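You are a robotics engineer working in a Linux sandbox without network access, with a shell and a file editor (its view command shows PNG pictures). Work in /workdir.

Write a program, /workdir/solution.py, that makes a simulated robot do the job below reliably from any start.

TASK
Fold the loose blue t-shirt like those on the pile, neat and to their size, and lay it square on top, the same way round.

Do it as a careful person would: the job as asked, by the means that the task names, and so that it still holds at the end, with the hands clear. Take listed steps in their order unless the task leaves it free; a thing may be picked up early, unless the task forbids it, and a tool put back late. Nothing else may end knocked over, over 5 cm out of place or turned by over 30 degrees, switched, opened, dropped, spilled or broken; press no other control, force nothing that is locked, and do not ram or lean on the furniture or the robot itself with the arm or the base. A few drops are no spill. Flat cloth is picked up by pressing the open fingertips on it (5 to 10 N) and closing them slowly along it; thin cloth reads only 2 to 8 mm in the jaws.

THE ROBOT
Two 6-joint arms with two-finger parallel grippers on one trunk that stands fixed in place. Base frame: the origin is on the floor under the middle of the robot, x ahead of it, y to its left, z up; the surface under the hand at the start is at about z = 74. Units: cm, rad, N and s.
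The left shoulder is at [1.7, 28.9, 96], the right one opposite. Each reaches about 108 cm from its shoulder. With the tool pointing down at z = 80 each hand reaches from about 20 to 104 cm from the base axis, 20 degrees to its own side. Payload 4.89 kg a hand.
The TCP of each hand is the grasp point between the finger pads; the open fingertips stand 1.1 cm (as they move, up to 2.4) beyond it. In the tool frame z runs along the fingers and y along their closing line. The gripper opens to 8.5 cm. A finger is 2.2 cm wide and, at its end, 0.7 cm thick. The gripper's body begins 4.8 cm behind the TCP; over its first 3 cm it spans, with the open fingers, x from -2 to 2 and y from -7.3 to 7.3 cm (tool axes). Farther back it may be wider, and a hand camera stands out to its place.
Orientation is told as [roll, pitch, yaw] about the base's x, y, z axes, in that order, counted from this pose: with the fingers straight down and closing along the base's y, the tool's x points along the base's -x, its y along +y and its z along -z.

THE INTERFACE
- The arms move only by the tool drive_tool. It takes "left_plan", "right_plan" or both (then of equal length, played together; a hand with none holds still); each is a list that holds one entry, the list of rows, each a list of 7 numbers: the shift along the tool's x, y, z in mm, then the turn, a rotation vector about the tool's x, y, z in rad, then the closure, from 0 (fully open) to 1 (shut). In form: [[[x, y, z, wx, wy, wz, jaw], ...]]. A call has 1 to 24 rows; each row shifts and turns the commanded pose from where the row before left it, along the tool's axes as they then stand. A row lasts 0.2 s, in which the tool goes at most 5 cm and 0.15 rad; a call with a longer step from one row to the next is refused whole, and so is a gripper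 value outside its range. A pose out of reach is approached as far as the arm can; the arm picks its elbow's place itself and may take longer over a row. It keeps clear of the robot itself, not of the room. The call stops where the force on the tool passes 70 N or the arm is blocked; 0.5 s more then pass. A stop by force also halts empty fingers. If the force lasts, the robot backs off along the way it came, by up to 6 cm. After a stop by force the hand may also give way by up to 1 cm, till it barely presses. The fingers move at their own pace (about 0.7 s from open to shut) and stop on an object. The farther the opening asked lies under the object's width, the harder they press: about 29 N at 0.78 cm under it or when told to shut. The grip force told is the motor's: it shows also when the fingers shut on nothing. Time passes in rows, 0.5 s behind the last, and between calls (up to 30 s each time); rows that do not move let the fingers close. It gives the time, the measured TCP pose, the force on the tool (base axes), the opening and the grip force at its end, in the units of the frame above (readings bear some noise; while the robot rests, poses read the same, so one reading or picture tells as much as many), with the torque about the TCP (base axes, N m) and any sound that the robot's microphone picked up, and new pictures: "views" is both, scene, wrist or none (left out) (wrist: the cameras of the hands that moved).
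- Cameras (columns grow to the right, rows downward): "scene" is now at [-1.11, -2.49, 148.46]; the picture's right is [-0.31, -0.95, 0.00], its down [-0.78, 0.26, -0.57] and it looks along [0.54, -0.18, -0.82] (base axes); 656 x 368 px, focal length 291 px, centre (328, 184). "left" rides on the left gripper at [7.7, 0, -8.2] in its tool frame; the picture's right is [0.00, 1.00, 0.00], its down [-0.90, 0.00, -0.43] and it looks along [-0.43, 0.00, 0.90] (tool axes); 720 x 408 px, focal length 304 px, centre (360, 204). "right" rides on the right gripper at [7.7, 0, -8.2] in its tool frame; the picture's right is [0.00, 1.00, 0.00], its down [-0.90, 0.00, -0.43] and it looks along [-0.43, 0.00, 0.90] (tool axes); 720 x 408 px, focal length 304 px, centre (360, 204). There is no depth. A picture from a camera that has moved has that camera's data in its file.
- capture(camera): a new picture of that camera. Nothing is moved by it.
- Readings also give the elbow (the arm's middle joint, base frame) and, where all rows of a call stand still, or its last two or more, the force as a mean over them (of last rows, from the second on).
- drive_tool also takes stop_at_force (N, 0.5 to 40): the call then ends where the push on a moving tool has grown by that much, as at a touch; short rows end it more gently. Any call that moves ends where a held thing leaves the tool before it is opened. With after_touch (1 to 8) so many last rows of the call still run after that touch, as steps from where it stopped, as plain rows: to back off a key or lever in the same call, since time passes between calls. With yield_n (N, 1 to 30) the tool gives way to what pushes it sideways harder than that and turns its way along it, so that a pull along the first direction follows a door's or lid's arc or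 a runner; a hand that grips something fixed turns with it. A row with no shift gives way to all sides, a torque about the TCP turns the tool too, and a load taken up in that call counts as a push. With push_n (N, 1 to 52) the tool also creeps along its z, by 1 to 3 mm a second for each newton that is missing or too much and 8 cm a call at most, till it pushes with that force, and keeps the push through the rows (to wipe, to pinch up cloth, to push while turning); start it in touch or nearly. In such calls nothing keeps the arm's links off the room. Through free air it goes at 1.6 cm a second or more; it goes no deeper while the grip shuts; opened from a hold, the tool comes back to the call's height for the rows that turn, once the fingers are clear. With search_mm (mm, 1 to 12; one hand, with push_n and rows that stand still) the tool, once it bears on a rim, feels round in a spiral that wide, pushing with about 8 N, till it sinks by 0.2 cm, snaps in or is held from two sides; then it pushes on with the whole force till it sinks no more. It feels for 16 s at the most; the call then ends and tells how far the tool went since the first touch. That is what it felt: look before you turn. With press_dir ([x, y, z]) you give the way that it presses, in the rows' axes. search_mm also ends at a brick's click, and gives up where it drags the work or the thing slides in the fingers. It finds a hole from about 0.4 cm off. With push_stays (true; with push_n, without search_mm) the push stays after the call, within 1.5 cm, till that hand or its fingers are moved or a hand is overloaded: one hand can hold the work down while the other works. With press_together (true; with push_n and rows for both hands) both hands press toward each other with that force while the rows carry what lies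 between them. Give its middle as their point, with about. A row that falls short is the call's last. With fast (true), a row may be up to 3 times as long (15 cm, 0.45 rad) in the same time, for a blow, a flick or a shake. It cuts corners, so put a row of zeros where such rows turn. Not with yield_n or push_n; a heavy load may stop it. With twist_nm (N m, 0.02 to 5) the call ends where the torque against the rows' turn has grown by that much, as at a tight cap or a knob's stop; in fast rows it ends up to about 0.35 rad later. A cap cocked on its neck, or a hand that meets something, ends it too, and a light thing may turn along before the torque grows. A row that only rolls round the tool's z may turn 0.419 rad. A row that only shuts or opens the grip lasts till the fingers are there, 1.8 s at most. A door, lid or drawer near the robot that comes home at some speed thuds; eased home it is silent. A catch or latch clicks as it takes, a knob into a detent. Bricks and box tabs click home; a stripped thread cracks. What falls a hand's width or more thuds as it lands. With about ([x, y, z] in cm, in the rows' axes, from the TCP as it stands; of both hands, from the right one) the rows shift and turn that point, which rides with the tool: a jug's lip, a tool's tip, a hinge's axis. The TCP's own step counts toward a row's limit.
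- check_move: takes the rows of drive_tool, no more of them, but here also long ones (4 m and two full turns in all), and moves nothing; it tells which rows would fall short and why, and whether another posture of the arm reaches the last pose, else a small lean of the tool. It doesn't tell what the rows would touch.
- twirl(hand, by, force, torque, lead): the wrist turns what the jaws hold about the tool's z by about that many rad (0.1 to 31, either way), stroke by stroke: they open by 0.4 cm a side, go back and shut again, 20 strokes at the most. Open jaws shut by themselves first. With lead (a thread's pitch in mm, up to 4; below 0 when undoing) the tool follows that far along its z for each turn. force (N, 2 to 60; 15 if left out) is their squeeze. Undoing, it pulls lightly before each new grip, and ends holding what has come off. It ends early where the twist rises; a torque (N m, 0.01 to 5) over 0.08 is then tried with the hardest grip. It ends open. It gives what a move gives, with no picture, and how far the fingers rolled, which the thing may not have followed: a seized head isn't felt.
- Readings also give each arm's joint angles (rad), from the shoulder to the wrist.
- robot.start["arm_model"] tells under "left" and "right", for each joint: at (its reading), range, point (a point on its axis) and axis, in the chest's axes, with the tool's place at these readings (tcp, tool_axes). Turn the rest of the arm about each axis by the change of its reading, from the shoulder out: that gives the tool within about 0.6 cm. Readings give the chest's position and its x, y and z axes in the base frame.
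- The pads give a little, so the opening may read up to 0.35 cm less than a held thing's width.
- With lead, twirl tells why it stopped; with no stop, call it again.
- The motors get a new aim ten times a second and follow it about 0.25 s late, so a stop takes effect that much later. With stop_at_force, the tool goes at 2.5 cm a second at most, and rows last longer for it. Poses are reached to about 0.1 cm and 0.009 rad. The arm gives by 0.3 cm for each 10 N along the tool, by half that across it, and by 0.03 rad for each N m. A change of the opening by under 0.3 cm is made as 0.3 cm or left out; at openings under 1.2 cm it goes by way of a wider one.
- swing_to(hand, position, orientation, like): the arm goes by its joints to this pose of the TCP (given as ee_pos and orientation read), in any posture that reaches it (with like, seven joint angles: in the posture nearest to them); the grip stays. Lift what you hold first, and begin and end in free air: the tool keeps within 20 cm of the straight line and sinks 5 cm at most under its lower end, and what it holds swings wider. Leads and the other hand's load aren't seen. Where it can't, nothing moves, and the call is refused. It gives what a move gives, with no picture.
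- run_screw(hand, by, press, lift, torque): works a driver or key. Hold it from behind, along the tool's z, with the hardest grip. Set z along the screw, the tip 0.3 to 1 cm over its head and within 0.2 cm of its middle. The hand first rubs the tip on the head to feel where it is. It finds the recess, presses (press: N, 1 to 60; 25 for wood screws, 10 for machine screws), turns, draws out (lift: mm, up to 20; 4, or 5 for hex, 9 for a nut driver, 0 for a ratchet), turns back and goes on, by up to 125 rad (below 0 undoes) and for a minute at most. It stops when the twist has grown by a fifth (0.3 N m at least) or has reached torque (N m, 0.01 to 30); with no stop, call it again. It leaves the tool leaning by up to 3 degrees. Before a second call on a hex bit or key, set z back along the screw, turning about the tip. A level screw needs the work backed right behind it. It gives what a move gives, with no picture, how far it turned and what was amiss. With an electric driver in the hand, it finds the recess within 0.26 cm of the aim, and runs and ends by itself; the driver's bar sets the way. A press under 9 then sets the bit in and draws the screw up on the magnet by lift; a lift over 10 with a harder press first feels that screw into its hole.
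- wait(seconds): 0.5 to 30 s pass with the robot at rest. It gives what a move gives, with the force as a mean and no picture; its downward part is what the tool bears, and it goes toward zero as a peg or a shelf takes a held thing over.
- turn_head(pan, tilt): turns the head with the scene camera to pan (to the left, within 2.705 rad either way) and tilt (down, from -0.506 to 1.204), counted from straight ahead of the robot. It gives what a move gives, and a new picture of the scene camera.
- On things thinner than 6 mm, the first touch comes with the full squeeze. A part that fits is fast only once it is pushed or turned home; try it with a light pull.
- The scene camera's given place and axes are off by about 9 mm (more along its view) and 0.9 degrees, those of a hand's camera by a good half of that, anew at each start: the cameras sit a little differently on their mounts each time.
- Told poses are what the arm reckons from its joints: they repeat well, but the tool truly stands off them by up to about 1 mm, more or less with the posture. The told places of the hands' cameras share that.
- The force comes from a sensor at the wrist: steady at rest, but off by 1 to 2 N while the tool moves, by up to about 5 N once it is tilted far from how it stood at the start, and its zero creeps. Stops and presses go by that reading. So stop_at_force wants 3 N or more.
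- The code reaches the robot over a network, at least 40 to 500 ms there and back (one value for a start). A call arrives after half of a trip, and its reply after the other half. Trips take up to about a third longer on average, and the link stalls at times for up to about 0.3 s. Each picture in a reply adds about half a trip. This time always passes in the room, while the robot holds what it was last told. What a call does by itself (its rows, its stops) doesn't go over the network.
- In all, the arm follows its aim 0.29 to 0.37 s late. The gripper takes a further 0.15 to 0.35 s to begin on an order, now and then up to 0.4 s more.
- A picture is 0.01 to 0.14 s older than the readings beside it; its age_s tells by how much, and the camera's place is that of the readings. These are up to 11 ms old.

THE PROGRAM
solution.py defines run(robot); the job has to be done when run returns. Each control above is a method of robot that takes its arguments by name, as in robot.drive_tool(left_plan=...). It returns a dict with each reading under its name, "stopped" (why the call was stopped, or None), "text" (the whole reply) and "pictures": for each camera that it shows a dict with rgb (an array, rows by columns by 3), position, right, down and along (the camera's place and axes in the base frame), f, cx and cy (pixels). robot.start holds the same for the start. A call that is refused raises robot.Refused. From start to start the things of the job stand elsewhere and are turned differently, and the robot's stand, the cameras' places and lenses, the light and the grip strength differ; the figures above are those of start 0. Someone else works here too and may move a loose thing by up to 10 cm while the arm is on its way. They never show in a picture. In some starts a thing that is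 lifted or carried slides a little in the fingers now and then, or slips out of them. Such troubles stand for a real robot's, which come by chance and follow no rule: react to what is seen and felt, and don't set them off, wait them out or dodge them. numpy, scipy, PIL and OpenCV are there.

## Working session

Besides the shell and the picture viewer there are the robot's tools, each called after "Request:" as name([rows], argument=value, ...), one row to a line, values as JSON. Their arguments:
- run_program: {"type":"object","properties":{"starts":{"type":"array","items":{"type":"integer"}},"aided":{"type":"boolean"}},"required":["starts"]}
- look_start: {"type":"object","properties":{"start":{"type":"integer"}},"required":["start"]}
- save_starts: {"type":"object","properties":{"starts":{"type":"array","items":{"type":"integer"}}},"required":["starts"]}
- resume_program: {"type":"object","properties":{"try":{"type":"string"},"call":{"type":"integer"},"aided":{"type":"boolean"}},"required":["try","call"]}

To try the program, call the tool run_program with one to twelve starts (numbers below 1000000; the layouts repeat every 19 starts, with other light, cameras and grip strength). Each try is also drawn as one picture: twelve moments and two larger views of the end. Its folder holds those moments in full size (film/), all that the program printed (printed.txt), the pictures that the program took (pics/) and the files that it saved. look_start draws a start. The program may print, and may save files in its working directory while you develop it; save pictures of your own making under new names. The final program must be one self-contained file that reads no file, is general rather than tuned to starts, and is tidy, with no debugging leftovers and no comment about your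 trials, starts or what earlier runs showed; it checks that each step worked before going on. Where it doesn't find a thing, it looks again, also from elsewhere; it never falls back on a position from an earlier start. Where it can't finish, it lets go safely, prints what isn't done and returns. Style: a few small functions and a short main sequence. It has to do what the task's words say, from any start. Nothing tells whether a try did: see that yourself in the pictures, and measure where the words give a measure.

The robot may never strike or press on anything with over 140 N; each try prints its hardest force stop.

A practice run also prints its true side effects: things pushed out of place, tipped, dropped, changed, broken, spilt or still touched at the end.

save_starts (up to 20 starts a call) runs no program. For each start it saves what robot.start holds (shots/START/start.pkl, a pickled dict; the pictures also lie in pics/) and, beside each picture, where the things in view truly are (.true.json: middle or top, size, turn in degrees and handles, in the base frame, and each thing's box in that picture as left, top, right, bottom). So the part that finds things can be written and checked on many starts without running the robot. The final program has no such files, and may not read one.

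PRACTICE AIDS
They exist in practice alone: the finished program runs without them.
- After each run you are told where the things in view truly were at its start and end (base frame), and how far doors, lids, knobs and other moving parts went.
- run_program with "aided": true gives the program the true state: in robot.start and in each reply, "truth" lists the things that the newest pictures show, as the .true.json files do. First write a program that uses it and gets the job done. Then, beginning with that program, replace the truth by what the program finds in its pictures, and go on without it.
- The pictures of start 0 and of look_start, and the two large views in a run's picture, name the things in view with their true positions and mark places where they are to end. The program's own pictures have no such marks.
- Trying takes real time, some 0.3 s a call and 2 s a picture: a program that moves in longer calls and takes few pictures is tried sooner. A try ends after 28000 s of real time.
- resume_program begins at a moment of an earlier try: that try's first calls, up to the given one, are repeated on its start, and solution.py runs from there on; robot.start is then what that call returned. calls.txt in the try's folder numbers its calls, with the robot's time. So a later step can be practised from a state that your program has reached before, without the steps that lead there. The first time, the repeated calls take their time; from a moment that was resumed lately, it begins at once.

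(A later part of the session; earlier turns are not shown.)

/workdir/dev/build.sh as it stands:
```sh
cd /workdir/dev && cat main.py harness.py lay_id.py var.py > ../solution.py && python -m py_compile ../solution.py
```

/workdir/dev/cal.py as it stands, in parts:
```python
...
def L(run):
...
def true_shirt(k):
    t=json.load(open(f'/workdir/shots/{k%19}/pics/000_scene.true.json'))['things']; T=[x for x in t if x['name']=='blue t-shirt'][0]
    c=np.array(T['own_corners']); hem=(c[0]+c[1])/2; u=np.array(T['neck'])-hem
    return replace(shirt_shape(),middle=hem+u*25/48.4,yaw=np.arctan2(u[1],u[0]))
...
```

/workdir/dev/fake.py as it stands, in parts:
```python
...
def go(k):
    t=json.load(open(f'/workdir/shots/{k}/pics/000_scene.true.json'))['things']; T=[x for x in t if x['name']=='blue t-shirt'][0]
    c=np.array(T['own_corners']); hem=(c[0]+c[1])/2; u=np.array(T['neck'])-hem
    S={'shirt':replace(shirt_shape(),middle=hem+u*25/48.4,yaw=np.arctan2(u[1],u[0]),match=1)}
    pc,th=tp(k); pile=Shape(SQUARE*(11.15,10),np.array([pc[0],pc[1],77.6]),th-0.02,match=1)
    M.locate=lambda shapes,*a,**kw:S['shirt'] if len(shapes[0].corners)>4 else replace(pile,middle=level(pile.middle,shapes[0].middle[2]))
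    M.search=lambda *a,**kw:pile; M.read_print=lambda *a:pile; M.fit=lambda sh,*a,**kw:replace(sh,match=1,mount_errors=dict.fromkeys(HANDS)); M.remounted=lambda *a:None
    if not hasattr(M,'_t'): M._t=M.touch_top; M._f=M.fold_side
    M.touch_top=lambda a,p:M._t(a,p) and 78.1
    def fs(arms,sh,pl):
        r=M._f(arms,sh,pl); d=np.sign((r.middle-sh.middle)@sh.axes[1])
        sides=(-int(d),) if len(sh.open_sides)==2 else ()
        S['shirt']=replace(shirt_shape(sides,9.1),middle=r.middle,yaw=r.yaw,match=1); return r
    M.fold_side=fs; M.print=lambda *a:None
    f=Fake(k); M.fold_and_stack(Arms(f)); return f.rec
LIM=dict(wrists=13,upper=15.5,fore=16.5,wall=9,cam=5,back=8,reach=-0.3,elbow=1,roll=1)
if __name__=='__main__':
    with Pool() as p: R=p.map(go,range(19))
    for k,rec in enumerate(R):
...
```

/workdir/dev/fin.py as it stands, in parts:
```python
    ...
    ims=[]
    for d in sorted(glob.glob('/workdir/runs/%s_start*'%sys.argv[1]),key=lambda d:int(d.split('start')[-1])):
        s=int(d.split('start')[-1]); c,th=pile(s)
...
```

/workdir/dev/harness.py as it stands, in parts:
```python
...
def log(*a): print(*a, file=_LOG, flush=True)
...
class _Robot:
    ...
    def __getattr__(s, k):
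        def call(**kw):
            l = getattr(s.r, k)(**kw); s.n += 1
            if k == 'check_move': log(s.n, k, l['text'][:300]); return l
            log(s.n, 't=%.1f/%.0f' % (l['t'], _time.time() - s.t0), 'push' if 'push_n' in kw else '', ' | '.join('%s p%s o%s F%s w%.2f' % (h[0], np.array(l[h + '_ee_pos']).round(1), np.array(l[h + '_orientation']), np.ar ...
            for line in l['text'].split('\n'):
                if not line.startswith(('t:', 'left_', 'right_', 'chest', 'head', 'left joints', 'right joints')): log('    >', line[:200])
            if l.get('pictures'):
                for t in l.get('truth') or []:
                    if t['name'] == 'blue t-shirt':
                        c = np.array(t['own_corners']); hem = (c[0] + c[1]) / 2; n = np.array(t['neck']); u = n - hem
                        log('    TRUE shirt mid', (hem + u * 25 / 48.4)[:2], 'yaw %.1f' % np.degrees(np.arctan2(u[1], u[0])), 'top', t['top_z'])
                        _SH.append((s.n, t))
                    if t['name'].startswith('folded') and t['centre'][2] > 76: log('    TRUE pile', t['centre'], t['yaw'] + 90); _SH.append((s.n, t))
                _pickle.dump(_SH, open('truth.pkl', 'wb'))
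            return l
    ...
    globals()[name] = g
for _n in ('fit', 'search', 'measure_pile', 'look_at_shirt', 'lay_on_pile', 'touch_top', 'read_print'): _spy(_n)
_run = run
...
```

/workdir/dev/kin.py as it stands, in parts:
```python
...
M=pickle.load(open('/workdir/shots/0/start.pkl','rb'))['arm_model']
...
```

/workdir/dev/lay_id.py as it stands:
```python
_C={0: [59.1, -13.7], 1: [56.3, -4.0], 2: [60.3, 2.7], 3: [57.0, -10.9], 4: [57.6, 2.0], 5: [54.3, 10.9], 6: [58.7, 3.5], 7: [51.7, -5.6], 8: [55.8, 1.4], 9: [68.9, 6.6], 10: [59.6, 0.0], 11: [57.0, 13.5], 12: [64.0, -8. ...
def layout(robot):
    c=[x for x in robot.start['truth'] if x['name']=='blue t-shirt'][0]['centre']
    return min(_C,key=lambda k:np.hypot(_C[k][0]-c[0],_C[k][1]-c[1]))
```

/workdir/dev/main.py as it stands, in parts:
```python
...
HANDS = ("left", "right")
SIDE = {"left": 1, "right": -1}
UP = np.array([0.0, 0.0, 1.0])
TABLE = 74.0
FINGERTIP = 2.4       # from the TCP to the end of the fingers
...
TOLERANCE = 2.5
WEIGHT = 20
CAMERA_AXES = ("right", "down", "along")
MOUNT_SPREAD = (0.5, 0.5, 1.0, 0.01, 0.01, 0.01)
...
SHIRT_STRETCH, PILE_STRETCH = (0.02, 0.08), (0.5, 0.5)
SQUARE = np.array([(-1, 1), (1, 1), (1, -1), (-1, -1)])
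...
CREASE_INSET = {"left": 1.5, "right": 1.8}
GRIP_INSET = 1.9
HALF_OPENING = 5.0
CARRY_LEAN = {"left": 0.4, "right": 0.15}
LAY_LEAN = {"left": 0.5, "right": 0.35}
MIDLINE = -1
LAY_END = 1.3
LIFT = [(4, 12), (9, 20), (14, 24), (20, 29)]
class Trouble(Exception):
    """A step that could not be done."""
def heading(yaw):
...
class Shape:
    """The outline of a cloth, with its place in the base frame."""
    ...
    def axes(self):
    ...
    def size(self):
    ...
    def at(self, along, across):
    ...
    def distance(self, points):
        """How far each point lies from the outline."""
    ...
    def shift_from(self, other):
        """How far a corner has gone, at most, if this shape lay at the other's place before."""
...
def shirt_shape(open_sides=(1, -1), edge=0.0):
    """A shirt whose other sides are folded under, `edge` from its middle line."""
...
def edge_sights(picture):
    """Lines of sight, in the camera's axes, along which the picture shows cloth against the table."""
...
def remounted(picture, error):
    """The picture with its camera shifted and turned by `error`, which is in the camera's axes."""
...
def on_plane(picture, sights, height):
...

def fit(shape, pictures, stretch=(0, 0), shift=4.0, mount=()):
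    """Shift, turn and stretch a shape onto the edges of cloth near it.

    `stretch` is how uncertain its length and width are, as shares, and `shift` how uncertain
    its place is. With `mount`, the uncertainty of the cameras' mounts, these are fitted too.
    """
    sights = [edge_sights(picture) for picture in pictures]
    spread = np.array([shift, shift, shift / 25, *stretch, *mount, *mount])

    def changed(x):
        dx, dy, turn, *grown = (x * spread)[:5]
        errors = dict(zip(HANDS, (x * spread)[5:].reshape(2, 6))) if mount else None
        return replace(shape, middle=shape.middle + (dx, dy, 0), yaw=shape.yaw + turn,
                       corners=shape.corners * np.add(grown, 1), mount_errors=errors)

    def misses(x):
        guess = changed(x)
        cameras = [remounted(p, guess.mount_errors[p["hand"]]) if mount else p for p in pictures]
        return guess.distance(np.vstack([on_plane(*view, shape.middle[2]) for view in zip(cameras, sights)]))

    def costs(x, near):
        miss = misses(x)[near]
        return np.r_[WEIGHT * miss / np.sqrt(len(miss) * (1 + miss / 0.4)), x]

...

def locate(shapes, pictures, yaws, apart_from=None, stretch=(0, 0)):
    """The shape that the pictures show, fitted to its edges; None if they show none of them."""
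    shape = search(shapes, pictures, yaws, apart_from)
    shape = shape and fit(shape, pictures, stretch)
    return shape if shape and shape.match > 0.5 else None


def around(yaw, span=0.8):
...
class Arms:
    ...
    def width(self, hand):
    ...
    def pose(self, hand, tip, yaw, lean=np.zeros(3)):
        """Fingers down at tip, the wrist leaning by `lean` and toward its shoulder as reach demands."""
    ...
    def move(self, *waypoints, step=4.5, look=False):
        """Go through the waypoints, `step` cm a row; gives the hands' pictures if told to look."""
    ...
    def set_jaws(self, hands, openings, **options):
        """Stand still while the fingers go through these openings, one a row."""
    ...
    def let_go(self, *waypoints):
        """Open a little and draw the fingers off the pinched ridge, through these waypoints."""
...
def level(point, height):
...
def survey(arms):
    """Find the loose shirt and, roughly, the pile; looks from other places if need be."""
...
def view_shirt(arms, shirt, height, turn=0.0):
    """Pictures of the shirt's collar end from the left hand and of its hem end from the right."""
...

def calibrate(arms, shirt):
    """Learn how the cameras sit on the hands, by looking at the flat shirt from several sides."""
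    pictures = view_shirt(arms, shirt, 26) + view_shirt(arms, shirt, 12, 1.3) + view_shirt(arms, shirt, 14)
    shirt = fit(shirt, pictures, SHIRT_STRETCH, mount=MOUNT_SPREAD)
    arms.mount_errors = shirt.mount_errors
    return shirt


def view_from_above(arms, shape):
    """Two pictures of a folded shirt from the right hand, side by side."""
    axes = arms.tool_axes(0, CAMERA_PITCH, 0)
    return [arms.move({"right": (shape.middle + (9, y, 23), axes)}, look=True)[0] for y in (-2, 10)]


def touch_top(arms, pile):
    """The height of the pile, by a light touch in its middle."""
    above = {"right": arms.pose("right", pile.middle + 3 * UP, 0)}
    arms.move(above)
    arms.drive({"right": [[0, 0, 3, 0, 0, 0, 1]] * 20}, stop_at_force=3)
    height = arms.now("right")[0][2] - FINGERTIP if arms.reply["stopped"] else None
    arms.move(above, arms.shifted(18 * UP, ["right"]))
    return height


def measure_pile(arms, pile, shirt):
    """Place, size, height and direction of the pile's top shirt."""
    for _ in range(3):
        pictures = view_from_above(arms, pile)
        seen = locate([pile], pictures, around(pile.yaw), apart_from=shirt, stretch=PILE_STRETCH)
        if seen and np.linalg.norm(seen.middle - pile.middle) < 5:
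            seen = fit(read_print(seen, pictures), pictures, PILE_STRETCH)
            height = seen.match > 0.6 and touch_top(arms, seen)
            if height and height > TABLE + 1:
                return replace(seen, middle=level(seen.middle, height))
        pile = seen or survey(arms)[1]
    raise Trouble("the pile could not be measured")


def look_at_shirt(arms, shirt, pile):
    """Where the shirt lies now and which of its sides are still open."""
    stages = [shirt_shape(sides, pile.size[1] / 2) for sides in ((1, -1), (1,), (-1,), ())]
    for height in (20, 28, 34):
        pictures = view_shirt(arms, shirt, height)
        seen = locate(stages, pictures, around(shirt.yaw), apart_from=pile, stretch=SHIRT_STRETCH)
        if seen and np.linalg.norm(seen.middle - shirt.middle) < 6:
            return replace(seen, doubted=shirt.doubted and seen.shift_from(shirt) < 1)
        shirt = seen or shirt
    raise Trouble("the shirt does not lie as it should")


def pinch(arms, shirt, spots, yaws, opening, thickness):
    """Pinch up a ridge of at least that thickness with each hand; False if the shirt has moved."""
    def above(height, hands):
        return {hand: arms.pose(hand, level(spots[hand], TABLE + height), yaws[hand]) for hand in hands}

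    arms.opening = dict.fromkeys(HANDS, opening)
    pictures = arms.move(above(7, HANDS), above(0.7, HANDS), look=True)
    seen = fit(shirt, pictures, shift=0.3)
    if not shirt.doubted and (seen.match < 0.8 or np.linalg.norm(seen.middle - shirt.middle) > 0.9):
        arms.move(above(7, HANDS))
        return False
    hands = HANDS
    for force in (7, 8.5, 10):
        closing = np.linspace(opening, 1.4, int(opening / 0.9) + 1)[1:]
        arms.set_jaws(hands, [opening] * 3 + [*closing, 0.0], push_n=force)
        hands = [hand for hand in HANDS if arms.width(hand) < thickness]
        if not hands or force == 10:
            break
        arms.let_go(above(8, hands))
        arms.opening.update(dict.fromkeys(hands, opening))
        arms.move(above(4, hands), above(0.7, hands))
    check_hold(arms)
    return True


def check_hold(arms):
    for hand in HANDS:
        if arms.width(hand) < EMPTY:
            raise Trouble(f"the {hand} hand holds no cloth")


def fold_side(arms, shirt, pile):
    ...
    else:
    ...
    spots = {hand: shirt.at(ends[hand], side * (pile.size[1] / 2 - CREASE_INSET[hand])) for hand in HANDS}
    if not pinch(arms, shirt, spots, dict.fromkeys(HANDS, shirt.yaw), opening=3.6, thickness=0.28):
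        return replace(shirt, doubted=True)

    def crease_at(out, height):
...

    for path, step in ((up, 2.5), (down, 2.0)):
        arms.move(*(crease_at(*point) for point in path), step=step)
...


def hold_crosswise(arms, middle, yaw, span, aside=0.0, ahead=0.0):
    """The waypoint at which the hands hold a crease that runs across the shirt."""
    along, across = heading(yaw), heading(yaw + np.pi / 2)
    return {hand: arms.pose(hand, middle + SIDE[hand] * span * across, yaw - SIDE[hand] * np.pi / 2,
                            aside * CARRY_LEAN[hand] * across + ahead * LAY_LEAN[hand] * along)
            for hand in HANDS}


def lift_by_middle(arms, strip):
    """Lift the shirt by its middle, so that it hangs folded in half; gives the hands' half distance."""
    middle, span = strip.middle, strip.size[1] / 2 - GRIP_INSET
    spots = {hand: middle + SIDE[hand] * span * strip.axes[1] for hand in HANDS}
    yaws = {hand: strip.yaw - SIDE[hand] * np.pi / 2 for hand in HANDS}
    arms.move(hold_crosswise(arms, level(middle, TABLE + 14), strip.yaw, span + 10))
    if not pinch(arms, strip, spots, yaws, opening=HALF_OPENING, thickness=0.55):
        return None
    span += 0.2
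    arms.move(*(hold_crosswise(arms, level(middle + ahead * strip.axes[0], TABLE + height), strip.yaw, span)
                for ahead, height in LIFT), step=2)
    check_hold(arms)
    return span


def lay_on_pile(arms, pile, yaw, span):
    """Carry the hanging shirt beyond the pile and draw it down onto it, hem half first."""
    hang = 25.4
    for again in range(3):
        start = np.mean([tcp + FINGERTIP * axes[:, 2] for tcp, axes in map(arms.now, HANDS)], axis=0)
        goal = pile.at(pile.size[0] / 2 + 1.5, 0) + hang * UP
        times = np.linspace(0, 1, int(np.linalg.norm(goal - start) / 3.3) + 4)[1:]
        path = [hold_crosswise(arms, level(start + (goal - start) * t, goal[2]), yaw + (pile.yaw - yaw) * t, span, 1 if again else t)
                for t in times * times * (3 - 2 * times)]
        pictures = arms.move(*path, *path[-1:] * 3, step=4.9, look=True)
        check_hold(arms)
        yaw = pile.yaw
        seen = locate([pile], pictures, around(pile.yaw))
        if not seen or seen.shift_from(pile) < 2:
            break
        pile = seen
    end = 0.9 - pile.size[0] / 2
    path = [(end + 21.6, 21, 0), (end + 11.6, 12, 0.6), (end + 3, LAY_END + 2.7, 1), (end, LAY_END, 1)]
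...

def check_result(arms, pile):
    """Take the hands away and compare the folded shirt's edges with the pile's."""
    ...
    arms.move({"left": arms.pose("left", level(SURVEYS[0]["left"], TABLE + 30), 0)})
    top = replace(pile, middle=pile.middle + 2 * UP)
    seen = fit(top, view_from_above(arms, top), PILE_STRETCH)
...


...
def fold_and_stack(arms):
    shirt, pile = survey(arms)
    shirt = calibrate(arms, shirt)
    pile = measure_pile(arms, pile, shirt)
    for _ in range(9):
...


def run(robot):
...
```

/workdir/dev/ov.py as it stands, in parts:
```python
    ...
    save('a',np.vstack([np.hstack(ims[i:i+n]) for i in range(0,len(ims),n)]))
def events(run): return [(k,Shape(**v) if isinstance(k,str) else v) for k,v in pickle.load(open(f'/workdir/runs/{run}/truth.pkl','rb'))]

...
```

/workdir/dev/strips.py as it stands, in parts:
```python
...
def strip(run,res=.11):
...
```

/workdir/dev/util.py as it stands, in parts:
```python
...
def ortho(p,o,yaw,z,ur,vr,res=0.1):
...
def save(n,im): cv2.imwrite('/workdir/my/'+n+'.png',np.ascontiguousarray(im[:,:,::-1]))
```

```bash
cd /workdir/dev; OMP_NUM_THREADS=1 python cal.py "[((0,1,2),80),((0,1,2),200),((1,2),200),((1,2,3),200),((0,1,2,3),100),((0,2,3),100)]"
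```

```text
(0, 1, 2) 80
mean [ 0.05  0.13  0.11  0.04  0.07  0.03 49.52 55.89  1.00  0.10 -0.06 -2.18 77.13 22.45 20.22  0.68]
sd   [ 0.34  0.29  0.24  0.06  0.09  0.10  0.07  0.22  0.00  0.07  0.12  0.61  0.25  0.19  0.17  0.08]
mount mean [-0.08  0.01 -0.08  0.03  0.12 -0.02] sd [ 0.50  0.40  0.61  0.28  0.47  0.35]
(0, 1, 2) 200
mean [ 0.05  0.13  0.11  0.04  0.08  0.03 49.50 55.87  1.00  0.12 -0.06 -2.17 77.12 22.46 20.21  0.64]
sd   [ 0.34  0.29  0.24  0.07  0.10  0.11  0.07  0.23  0.00  0.08  0.12  0.62  0.25  0.18  0.17  0.05]
mount mean [-0.07  0.02 -0.07  0.04  0.13 -0.02] sd [ 0.55  0.45  0.61  0.34  0.52  0.36]
(1, 2) 200
mean [ 0.05  0.13  0.11 -0.02  0.11  0.45 49.66 56.10  1.00  0.15 -0.13 -1.50 77.48 22.53 20.26  0.45]
sd   [ 0.34  0.29  0.24  0.05  0.07  0.15  0.07  0.08  0.00  0.08  0.14  0.69  0.24  0.19  0.16  0.04]
mount mean [ 0.01  0.07 -0.29  0.11  0.10 -0.48] sd [ 0.46  0.50  0.64  0.53  0.33  0.32]
(1, 2, 3) 200
mean [ 0.05  0.13  0.11 -0.05  0.11  0.52 49.75 56.07  1.00  0.10 -0.14 -1.40 77.48 22.53 20.28  0.73]
sd   [ 0.34  0.29  0.24  0.06  0.06  0.13  0.09  0.16  0.00  0.07  0.13  0.68  0.19  0.18  0.16  0.05]
mount mean [ 0.02 -0.05 -0.32 -0.06  0.09 -0.58] sd [ 0.40  0.53  0.61  0.54  0.34  0.28]
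(0, 1, 2, 3) 100
mean [ 0.05  0.13  0.11  0.02  0.07  0.01 49.51 55.80  1.00  0.11 -0.03 -2.14 77.17 22.45 20.22  0.89]
sd   [ 0.34  0.29  0.25  0.06  0.09  0.10  0.06  0.21  0.00  0.08  0.12  0.61  0.25  0.18  0.17  0.12]
mount mean [-0.02 -0.04 -0.06 -0.02  0.04 -0.08] sd [ 0.48  0.44  0.59  0.32  0.47  0.35]
(0, 2, 3) 100
mean [ 0.05  0.13  0.11  0.01  0.10  0.08 49.48 55.72  1.00  0.11 -0.00 -2.03 77.03 22.47 20.25  0.69]
sd   [ 0.34  0.29  0.25  0.05  0.10  0.11  0.06  0.19  0.00  0.09  0.12  0.61  0.26  0.17  0.15  0.06]
mount mean [-0.04 -0.11 -0.01 -0.11  0.11 -0.19] sd [ 0.46  0.42  0.58  0.26  0.48  0.36]
```

```bash
cd /workdir/dev; cat > /tmp/p.py <<'EOF'
import sys; sys.path.insert(0,'/workdir/dev')
from cal import *
from util import ortho,save
M.WEIGHT=30
ims=[]
for k in (228,233,236,243,246,240):
    P=L('012_start%d'%k); s0=locate([shirt_shape()],P[0],around(0,1),stretch=SHIRT_STRETCH); s=fit(s0,P[1]+P[2],SHIRT_STRETCH,mount=MOUNT_SPREAD)
    p=remounted(P[4][0],s.mount_errors['right']); c,th=tp(k)
    im=ortho(p,c,th,77.5,(-15,15),(-14,14),.05); im=np.clip(im*(160/im[200:400,200:400,2].mean()),0,255).astype(np.uint8)
    r=im[150:520,100:460,0].astype(float); w=np.maximum(r-1.4*np.median(r),0); Y,X=np.mgrid[:r.shape[0],:r.shape[1]]
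    best=max(np.arange(-8,8,.25),key=lambda a:(np.bincount(np.int32(Y+np.tan(np.radians(a))*(X-180)+50).ravel(),w.ravel())**2).sum())
    print(k,best,(w*X).sum()/w.sum()*.05-9)
    cv2.rectangle(im,(280-215,300-244),(280+215,300+244),(255,255,0),1); cv2.line(im,(280,0),(280,600),(255,255,0),1); ims.append(im)
save('a',np.vstack([np.hstack(ims[:3]),np.hstack(ims[3:])]))
EOF
python /tmp/p.py
```

```text
228 0.25 0.05934915691390863
233 1.0 -0.7498482255437313
236 0.0 -0.9991187804983355
243 0.0 -0.6295104276743242
246 -0.25 -0.9498111670068088
240 1.0 -0.5386870685072509
```

View /workdir/my/a.png

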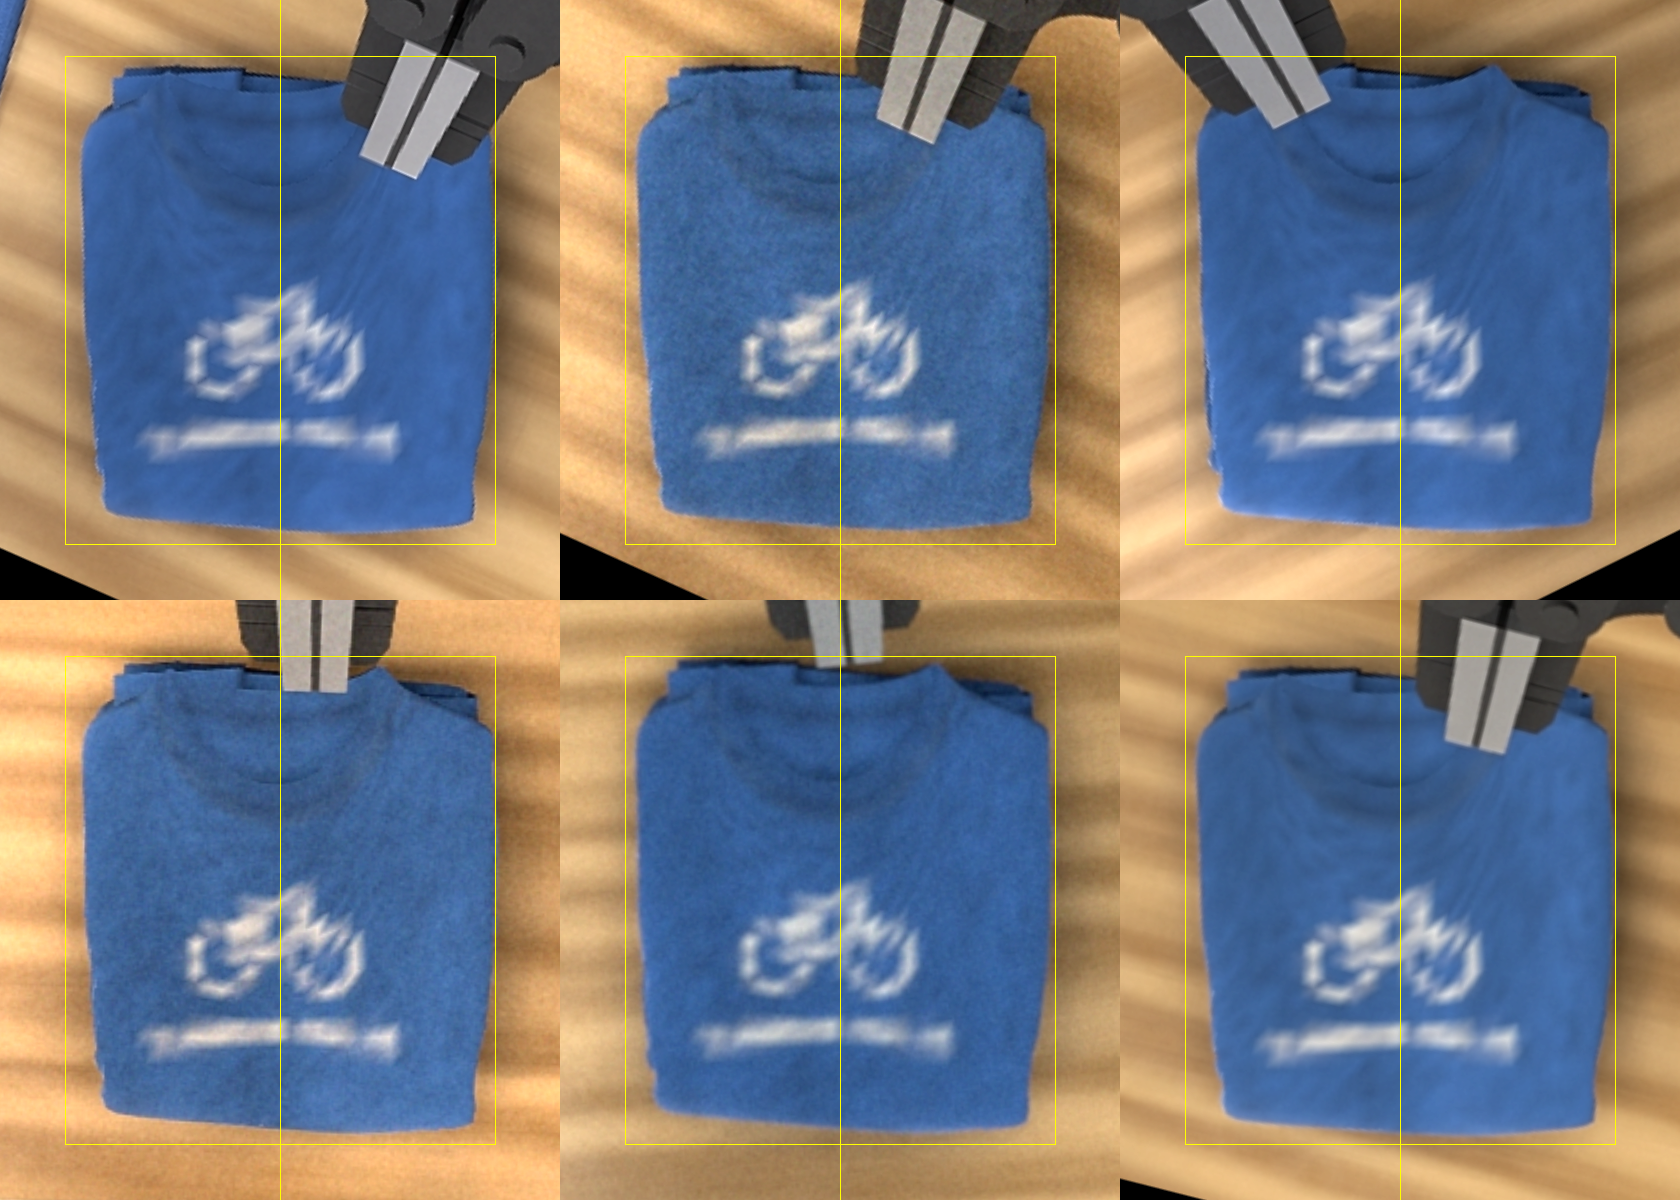

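```bash
cd /workdir/dev; python - <<'EOF'
s=open('main.py').read()
def rep(a,b):
    global s
    assert s.count(a)==1,(a,s.count(a))
    s=s.replace(a,b)
def cut(a,b,new):
    global s
    i=s.index(a); j=s.index(b,i); s=s[:i]+new+s[j:]
rep("WEIGHT = 20\n","")
rep("WEIGHT * miss","30 * miss")
rep('''shift=4.0, mount=()):''','''shift=4.0, mount=(), until=np.inf):''')
rep('''the cameras' mounts, these are fitted too.
    """
    sights = [edge_sights(picture) for picture in pictures]
''','''the cameras' mounts, these are fitted too.
    Edges farther along the shape than `until` are left out.
    """
    height = shape.middle[2]
    sights = [s[(on_plane(p, s, height) - shape.middle) @ shape.axes[0] < until]
              for p, s in zip(pictures, map(edge_sights, pictures))]
''')
rep("on_plane(*view, shape.middle[2])","on_plane(*view, height)")
rep('''apart_from=None, stretch=(0, 0)):
    """The shape that''','''apart_from=None, **options):
    """The shape that''')
rep("fit(shape, pictures, stretch)\n    return shape if","fit(shape, pictures, **options)\n    return shape if")
cut('def calibrate','def view_from_above','''def calibrate(arms):
    """Find shirt and pile, and learn how the cameras sit from two more looks at the flat shirt."""
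    for _ in range(3):
        shirt, pile = survey(arms)
        pictures = view_shirt(arms, shirt, 12, turn=1.3) + view_shirt(arms, shirt, 26)
        shirt = fit(shirt, pictures, SHIRT_STRETCH, mount=MOUNT_SPREAD)
        if shirt.match > 0.9:
            arms.mount_errors = shirt.mount_errors
            return shirt, pile
    raise Trouble("the views of the flat shirt do not agree")


''')
cut('def touch_top','def measure_pile','')
cut('''            height = seen.match > 0.6 and touch_top''','''        pile = seen or survey''','''            if seen.match > 0.6:
                return seen
''')
cut('def pinch','def check_hold','''def pinch(arms, shirt, above, opening, thickness):
    """Pinch up a ridge of at least that thickness with each hand; False if the shirt has moved.

    `above` gives the waypoint at a height over the places to pinch.
    """
    arms.opening = dict.fromkeys(HANDS, opening)
    pictures = arms.move(above(7), above(0.7), look=True)
    seen = fit(shirt, pictures, shift=0.3)
    if not shirt.doubted and (seen.match < 0.8 or np.linalg.norm(seen.middle - shirt.middle) > 0.9):
        arms.move(above(7))
        return False
    hands = HANDS
    for force in (7, 8.5, 10):
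        closing = np.linspace(opening, 1.4, int(opening / 0.9) + 1)[1:]
        arms.set_jaws(hands, [opening] * 3 + [*closing, 0.0], push_n=force)
        hands = [hand for hand in HANDS if arms.width(hand) < thickness]
        if not hands or force == 10:
            break
        high, middle, low = ({hand: above(height)[hand] for hand in hands} for height in (8, 4, 0.7))
        arms.let_go(high)
        arms.opening.update(dict.fromkeys(hands, opening))
        arms.move(middle, low)
    check_hold(arms)
    return True


''')
cut('''    if not pinch(arms, shirt, spots''','''    for path, step in ((up''','''
    def crease_at(out, height, stretch=0.3):
        lean = {"left": np.zeros(3), "right": 0.022 * max(height - 3, 0) * heading(-1.8)}
        return {hand: arms.pose(hand, level(spots[hand] + out * outward + stretch * SIDE[hand] * along,
                                            TABLE + height), shirt.yaw, lean[hand]) for hand in HANDS}

    if not pinch(arms, shirt, lambda height: crease_at(0, height, 0), opening=3.6, thickness=0.28):
        return replace(shirt, doubted=True)
''')
cut('def hold_crosswise','def check_result','''def hold_crosswise(arms, middle, yaw, span, aside=0.0, ahead=0.0):
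    """The waypoint at which the hands hold a crease that runs across the shirt."""
    along, across = heading(yaw), heading(yaw + np.pi / 2)
    return {hand: arms.pose(hand, middle + SIDE[hand] * span * across, yaw - SIDE[hand] * np.pi / 2,
                            (SIDE[hand] * APART * (1 - aside) + aside * CARRY_LEAN[hand]) * across
                            + ahead * LAY_LEAN[hand] * along)
            for hand in HANDS}


def lift_by_middle(arms, strip):
    """Lift the shirt by its middle, so that it hangs folded in half; gives the hands' half distance."""
    def crease_at(ahead, height, span):
        return hold_crosswise(arms, level(strip.at(ahead, 0), TABLE + height), strip.yaw, span)

    span = strip.size[1] / 2 - GRIP_INSET
    arms.move(crease_at(0, 14, span + 10))
    if not pinch(arms, strip, lambda height: crease_at(0, height, span), opening=HALF_OPENING, thickness=0.55):
        return None
    span += 0.2
    arms.move(*(crease_at(*point, span) for point in LIFT), step=2)
    check_hold(arms)
    return span


def lay_on_pile(arms, pile, yaw, span):
    """Carry the hanging shirt beyond the pile and draw it down onto it, hem half first."""
    hang = 26
    for again in range(3):
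        start = np.mean([tcp + FINGERTIP * axes[:, 2] for tcp, axes in map(arms.now, HANDS)], axis=0)
        goal = pile.at(pile.size[0] / 2 + 1.5, 0) + hang * UP
        times = np.linspace(0, 1, int(np.linalg.norm(goal - start) / CARRY_STEP) + 4)[1:]
        path = [hold_crosswise(arms, level(start + (goal - start) * t, goal[2]), yaw + (pile.yaw - yaw) * t, span, 1 if again else t)
                for t in times * times * (3 - 2 * times)]
        pictures = arms.move(*path, *path[-1:] * 3, step=4.9, look=True)
        check_hold(arms)
        yaw = pile.yaw
        seen = locate([pile], pictures, around(pile.yaw), until=4)
        if not seen or seen.shift_from(pile) < 2:
            break
        pile = seen
    end = 1.5 - pile.size[0] / 2
    path = [(end + 21, 21.6, 0), (end + 11, 12.6, 0.6), (end + 3, LAY_END + 2.7, 1), (end, LAY_END, 1)]
    path += [(end - 2, LAY_END + 3, 1), (end - 1, LAY_END + 9, 1)]
    path = [hold_crosswise(arms, pile.at(along, 0) + height * UP, pile.yaw, span, 1, lean)
            for along, height, lean in path]
    arms.move(*path[:-2], step=2)
    arms.let_go(*path[-2:])
    return pile


''')
rep("LAY_END = 1.3","LAY_END = 2.1\nAPART = 0.05\nCARRY_STEP = 3.3")
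rep('''    shirt, pile = survey(arms)
    shirt = calibrate(arms, shirt)
''','''    shirt, pile = calibrate(arms)
''')
rep("top = replace(pile, middle=pile.middle + 2 * UP)","top = replace(pile, middle=pile.middle + 3 * UP)")
open('main.py','w').write(s)
EOF
sed -i "s/'touch_top', //; s/'read_print')/'read_print')/" harness.py
python - <<'EOF'
s=open('/workdir/dev/fake.py').read()
s=s.replace("M._t=M.touch_top; M._f","M._t=1; M._f").replace("    M.touch_top=lambda a,p:M._t(a,p) and 78.1\n","").replace("pc[1],77.6]","pc[1],77.4]")
s=s.replace("if __name__=='__main__':","if __name__=='__main__':\n    for a in sys.argv[1:]: exec(a,M.__dict__)")
open('/workdir/dev/fake.py','w').write(s)
s=open('/workdir/dev/harness.py').read()
s=s.replace("if not line.startswith(('t:',","if not line.startswith(('t:', 'stops so',")
s+='''_cal = calibrate
def calibrate(arms):
    r = _cal(arms); _pickle.dump(arms.mount_errors, open('mount.pkl', 'wb')); return r
'''
open('/workdir/dev/harness.py','w').write(s)
EOF
python fake.py | grep -v '^[0-9]* $'; python fake.py "GRIP_INSET=3.0" "CREASE_INSET['left']=2.2" | grep -v '^[0-9]* $' | cut -c1-200
```

```text
8 wall 9.0 lay_on_pile@[ 60 -55 104]
min {'wrists': 14.0, 'upper': 16.9, 'fore': 16.9, 'wall': 9.0, 'cam': 6.5, 'back': 10.2, 'reach': -0.0, 'elbow': 2.8, 'roll': 4.1}
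0 wrists 12.9 lay_on_pile@[ 40 -61  82] | wrists 12.6 lay_on_pile>let_go@[ 39 -62  87]
14 fore 16.5 fold_side>let_go@[43 10 82]
min {'wrists': 12.6, 'upper': 17.2, 'fore': 16.5, 'wall': 9.2, 'cam': 7.6, 'back': 10.7, 'reach': -0.0, 'elbow': 2.8, 'roll': 4.2}
```

```bash
cd /workdir/dev; cat > var.py <<'EOF'
def variant(robot):
    global GRIP_INSET, HALF_OPENING
    order=[0,1,2,3,4,6,7,9,10,14,16,18]; i=order.index(layout(robot))
    a,b,c=[(0,0,0),(1,0,1),(0,1,1),(1,1,0),(1,0,0),(0,0,1),(1,1,1),(0,1,0),(1,0,1),(0,0,0),(1,1,0),(0,1,1)][i]
    GRIP_INSET=(2.0,3.0)[a]; HALF_OPENING=(4.2,5.0)[b]; CREASE_INSET['left']=(1.5,2.2)[c]
    log('VAR',GRIP_INSET,HALF_OPENING,CREASE_INSET['left'])
EOF
sh build.sh
cat > stats.py <<'EOF'
import re,pickle,sys,glob
from main import *
from cal import L
from util import ortho,save
from fin import pile as tp
np.set_printoptions(precision=1,suppress=True,linewidth=220)
def sheet(ims,n):
    while len(ims)%n: ims.append(ims[0]*0)
    save('a',np.vstack([np.hstack(ims[i:i+n]) for i in range(0,len(ims),n)]))
def events(run): return [(k,Shape(**v) if isinstance(k,str) else v) for k,v in pickle.load(open(f'/workdir/runs/{run}/truth.pkl','rb'))]
def looks(run):
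    m=pickle.load(open(f'/workdir/runs/{run}/mount.pkl','rb'))
    return [[remounted(p,m[p['hand']]) for p in g] for g in L(run)]
def final(run,res=.11):
    s=int(run.split('start')[-1]); c,th=tp(s); E=events(run); txt=open(f'/workdir/runs/{run}/log.txt').read()
    P=[g[0] for g in looks(run)[-2:] if len(g)==1]
    fr=Shape(SQUARE*(12.2,10.75),np.array([*c[:2],80.3]),th); loc=lambda p:(np.array(p)-fr.middle)@fr.axes.T
    T=[v for k,v in E if not isinstance(k,str) and v['name']=='blue t-shirt']
    w=[re.findall(r'w([\d.]+)',l) for l in txt.split('\n') if ' push ' in l]
    held=[re.findall(r'w([\d.]+)',l) for l in txt.split('\n') if re.match(r'\d+ t=',l)]; held=[x for x in held if .13<float(x[0])<1.5][-1]
    line='%d/%-2d %s'%(s,s%19,txt.split('\n')[0][4:] if txt.startswith('VAR') else '')
    strip=[v for k,v in E if k=='look_at_shirt' and not v.open_sides]
    if strip: line+=' |strip %.1f'%strip[-1].size[1]
    if T:
        T=T[-1]; C=loc(T['corners']); far=C[np.argsort(C[:,0])[2:],1]
        line+=' |hem %s neck %.1f,%.1f top %.1f far %.1f %.1f =%.1f'%(' '.join('%.0f,%.0f'%tuple(loc(p)) for p in T['own_corners'][:2]),*loc(T['neck']),T['top_z'],far.min(),far.max(),np.ptp(far))
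    line+=' |w %s>%s'%(' '.join('/'.join(x[2:] for x in y) for y in w),'/'.join(x[2:] for x in held))
    if len(P)<2: print(line); return None
    q=loc(np.vstack([on_plane(p,edge_sights(p),80.3) for p in P])); q=q[(abs(q)<17).all(1)]
    wid=lambda a,b:np.ptp(np.percentile(q[(q[:,0]>a)&(q[:,0]<b),1],[3,97]))
    print(line,'|u %.1f %.1f v %.1f %.1f wf %.1f'%(*np.percentile(q[:,0],[1,99.5]),*np.percentile(q[:,1],[.5,99.5]),wid(-10.5,-7)))
    ims=[ortho(p,c,th,80.8,(-15,16),(-14,14),res) for p in P]
    g=[(abs(x[:100].astype(int)[...,2]-x[:100,:,0])<12).sum() for x in ims]; im=ims[int(np.argmin(g))]
    h,w=im.shape[:2]; im=np.clip(im*(160/im[h//3:2*h//3,w//3:2*w//3,2].mean()),0,255).astype(np.uint8)
    cv2.rectangle(im,(int((14-10.75)/res),int((16-12.2)/res)),(int((14+10.75)/res),int((16+12.2)/res)),(255,255,0),1)
    cv2.putText(im,'%d/%d'%(s,s%19),(4,20),0,.6,(255,255,255),2); return im
if __name__=='__main__':
    runs=sorted([d.split('/')[-1] for d in glob.glob('/workdir/runs/%s_start*'%sys.argv[1])],key=lambda d:int(d.split('start')[-1]))
    ims=[x for x in map(final,runs) if x is not None]
    sheet(ims,min(6,len(ims)) if len(ims)!=9 and len(ims)!=10 else 5)
EOF
python -c "print([247+k for k in [0,1,2,3,4,6,7,9,10,14,16,18]])"
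```

```text
[247, 248, 249, 250, 251, 253, 254, 256, 257, 261, 263, 265]
```

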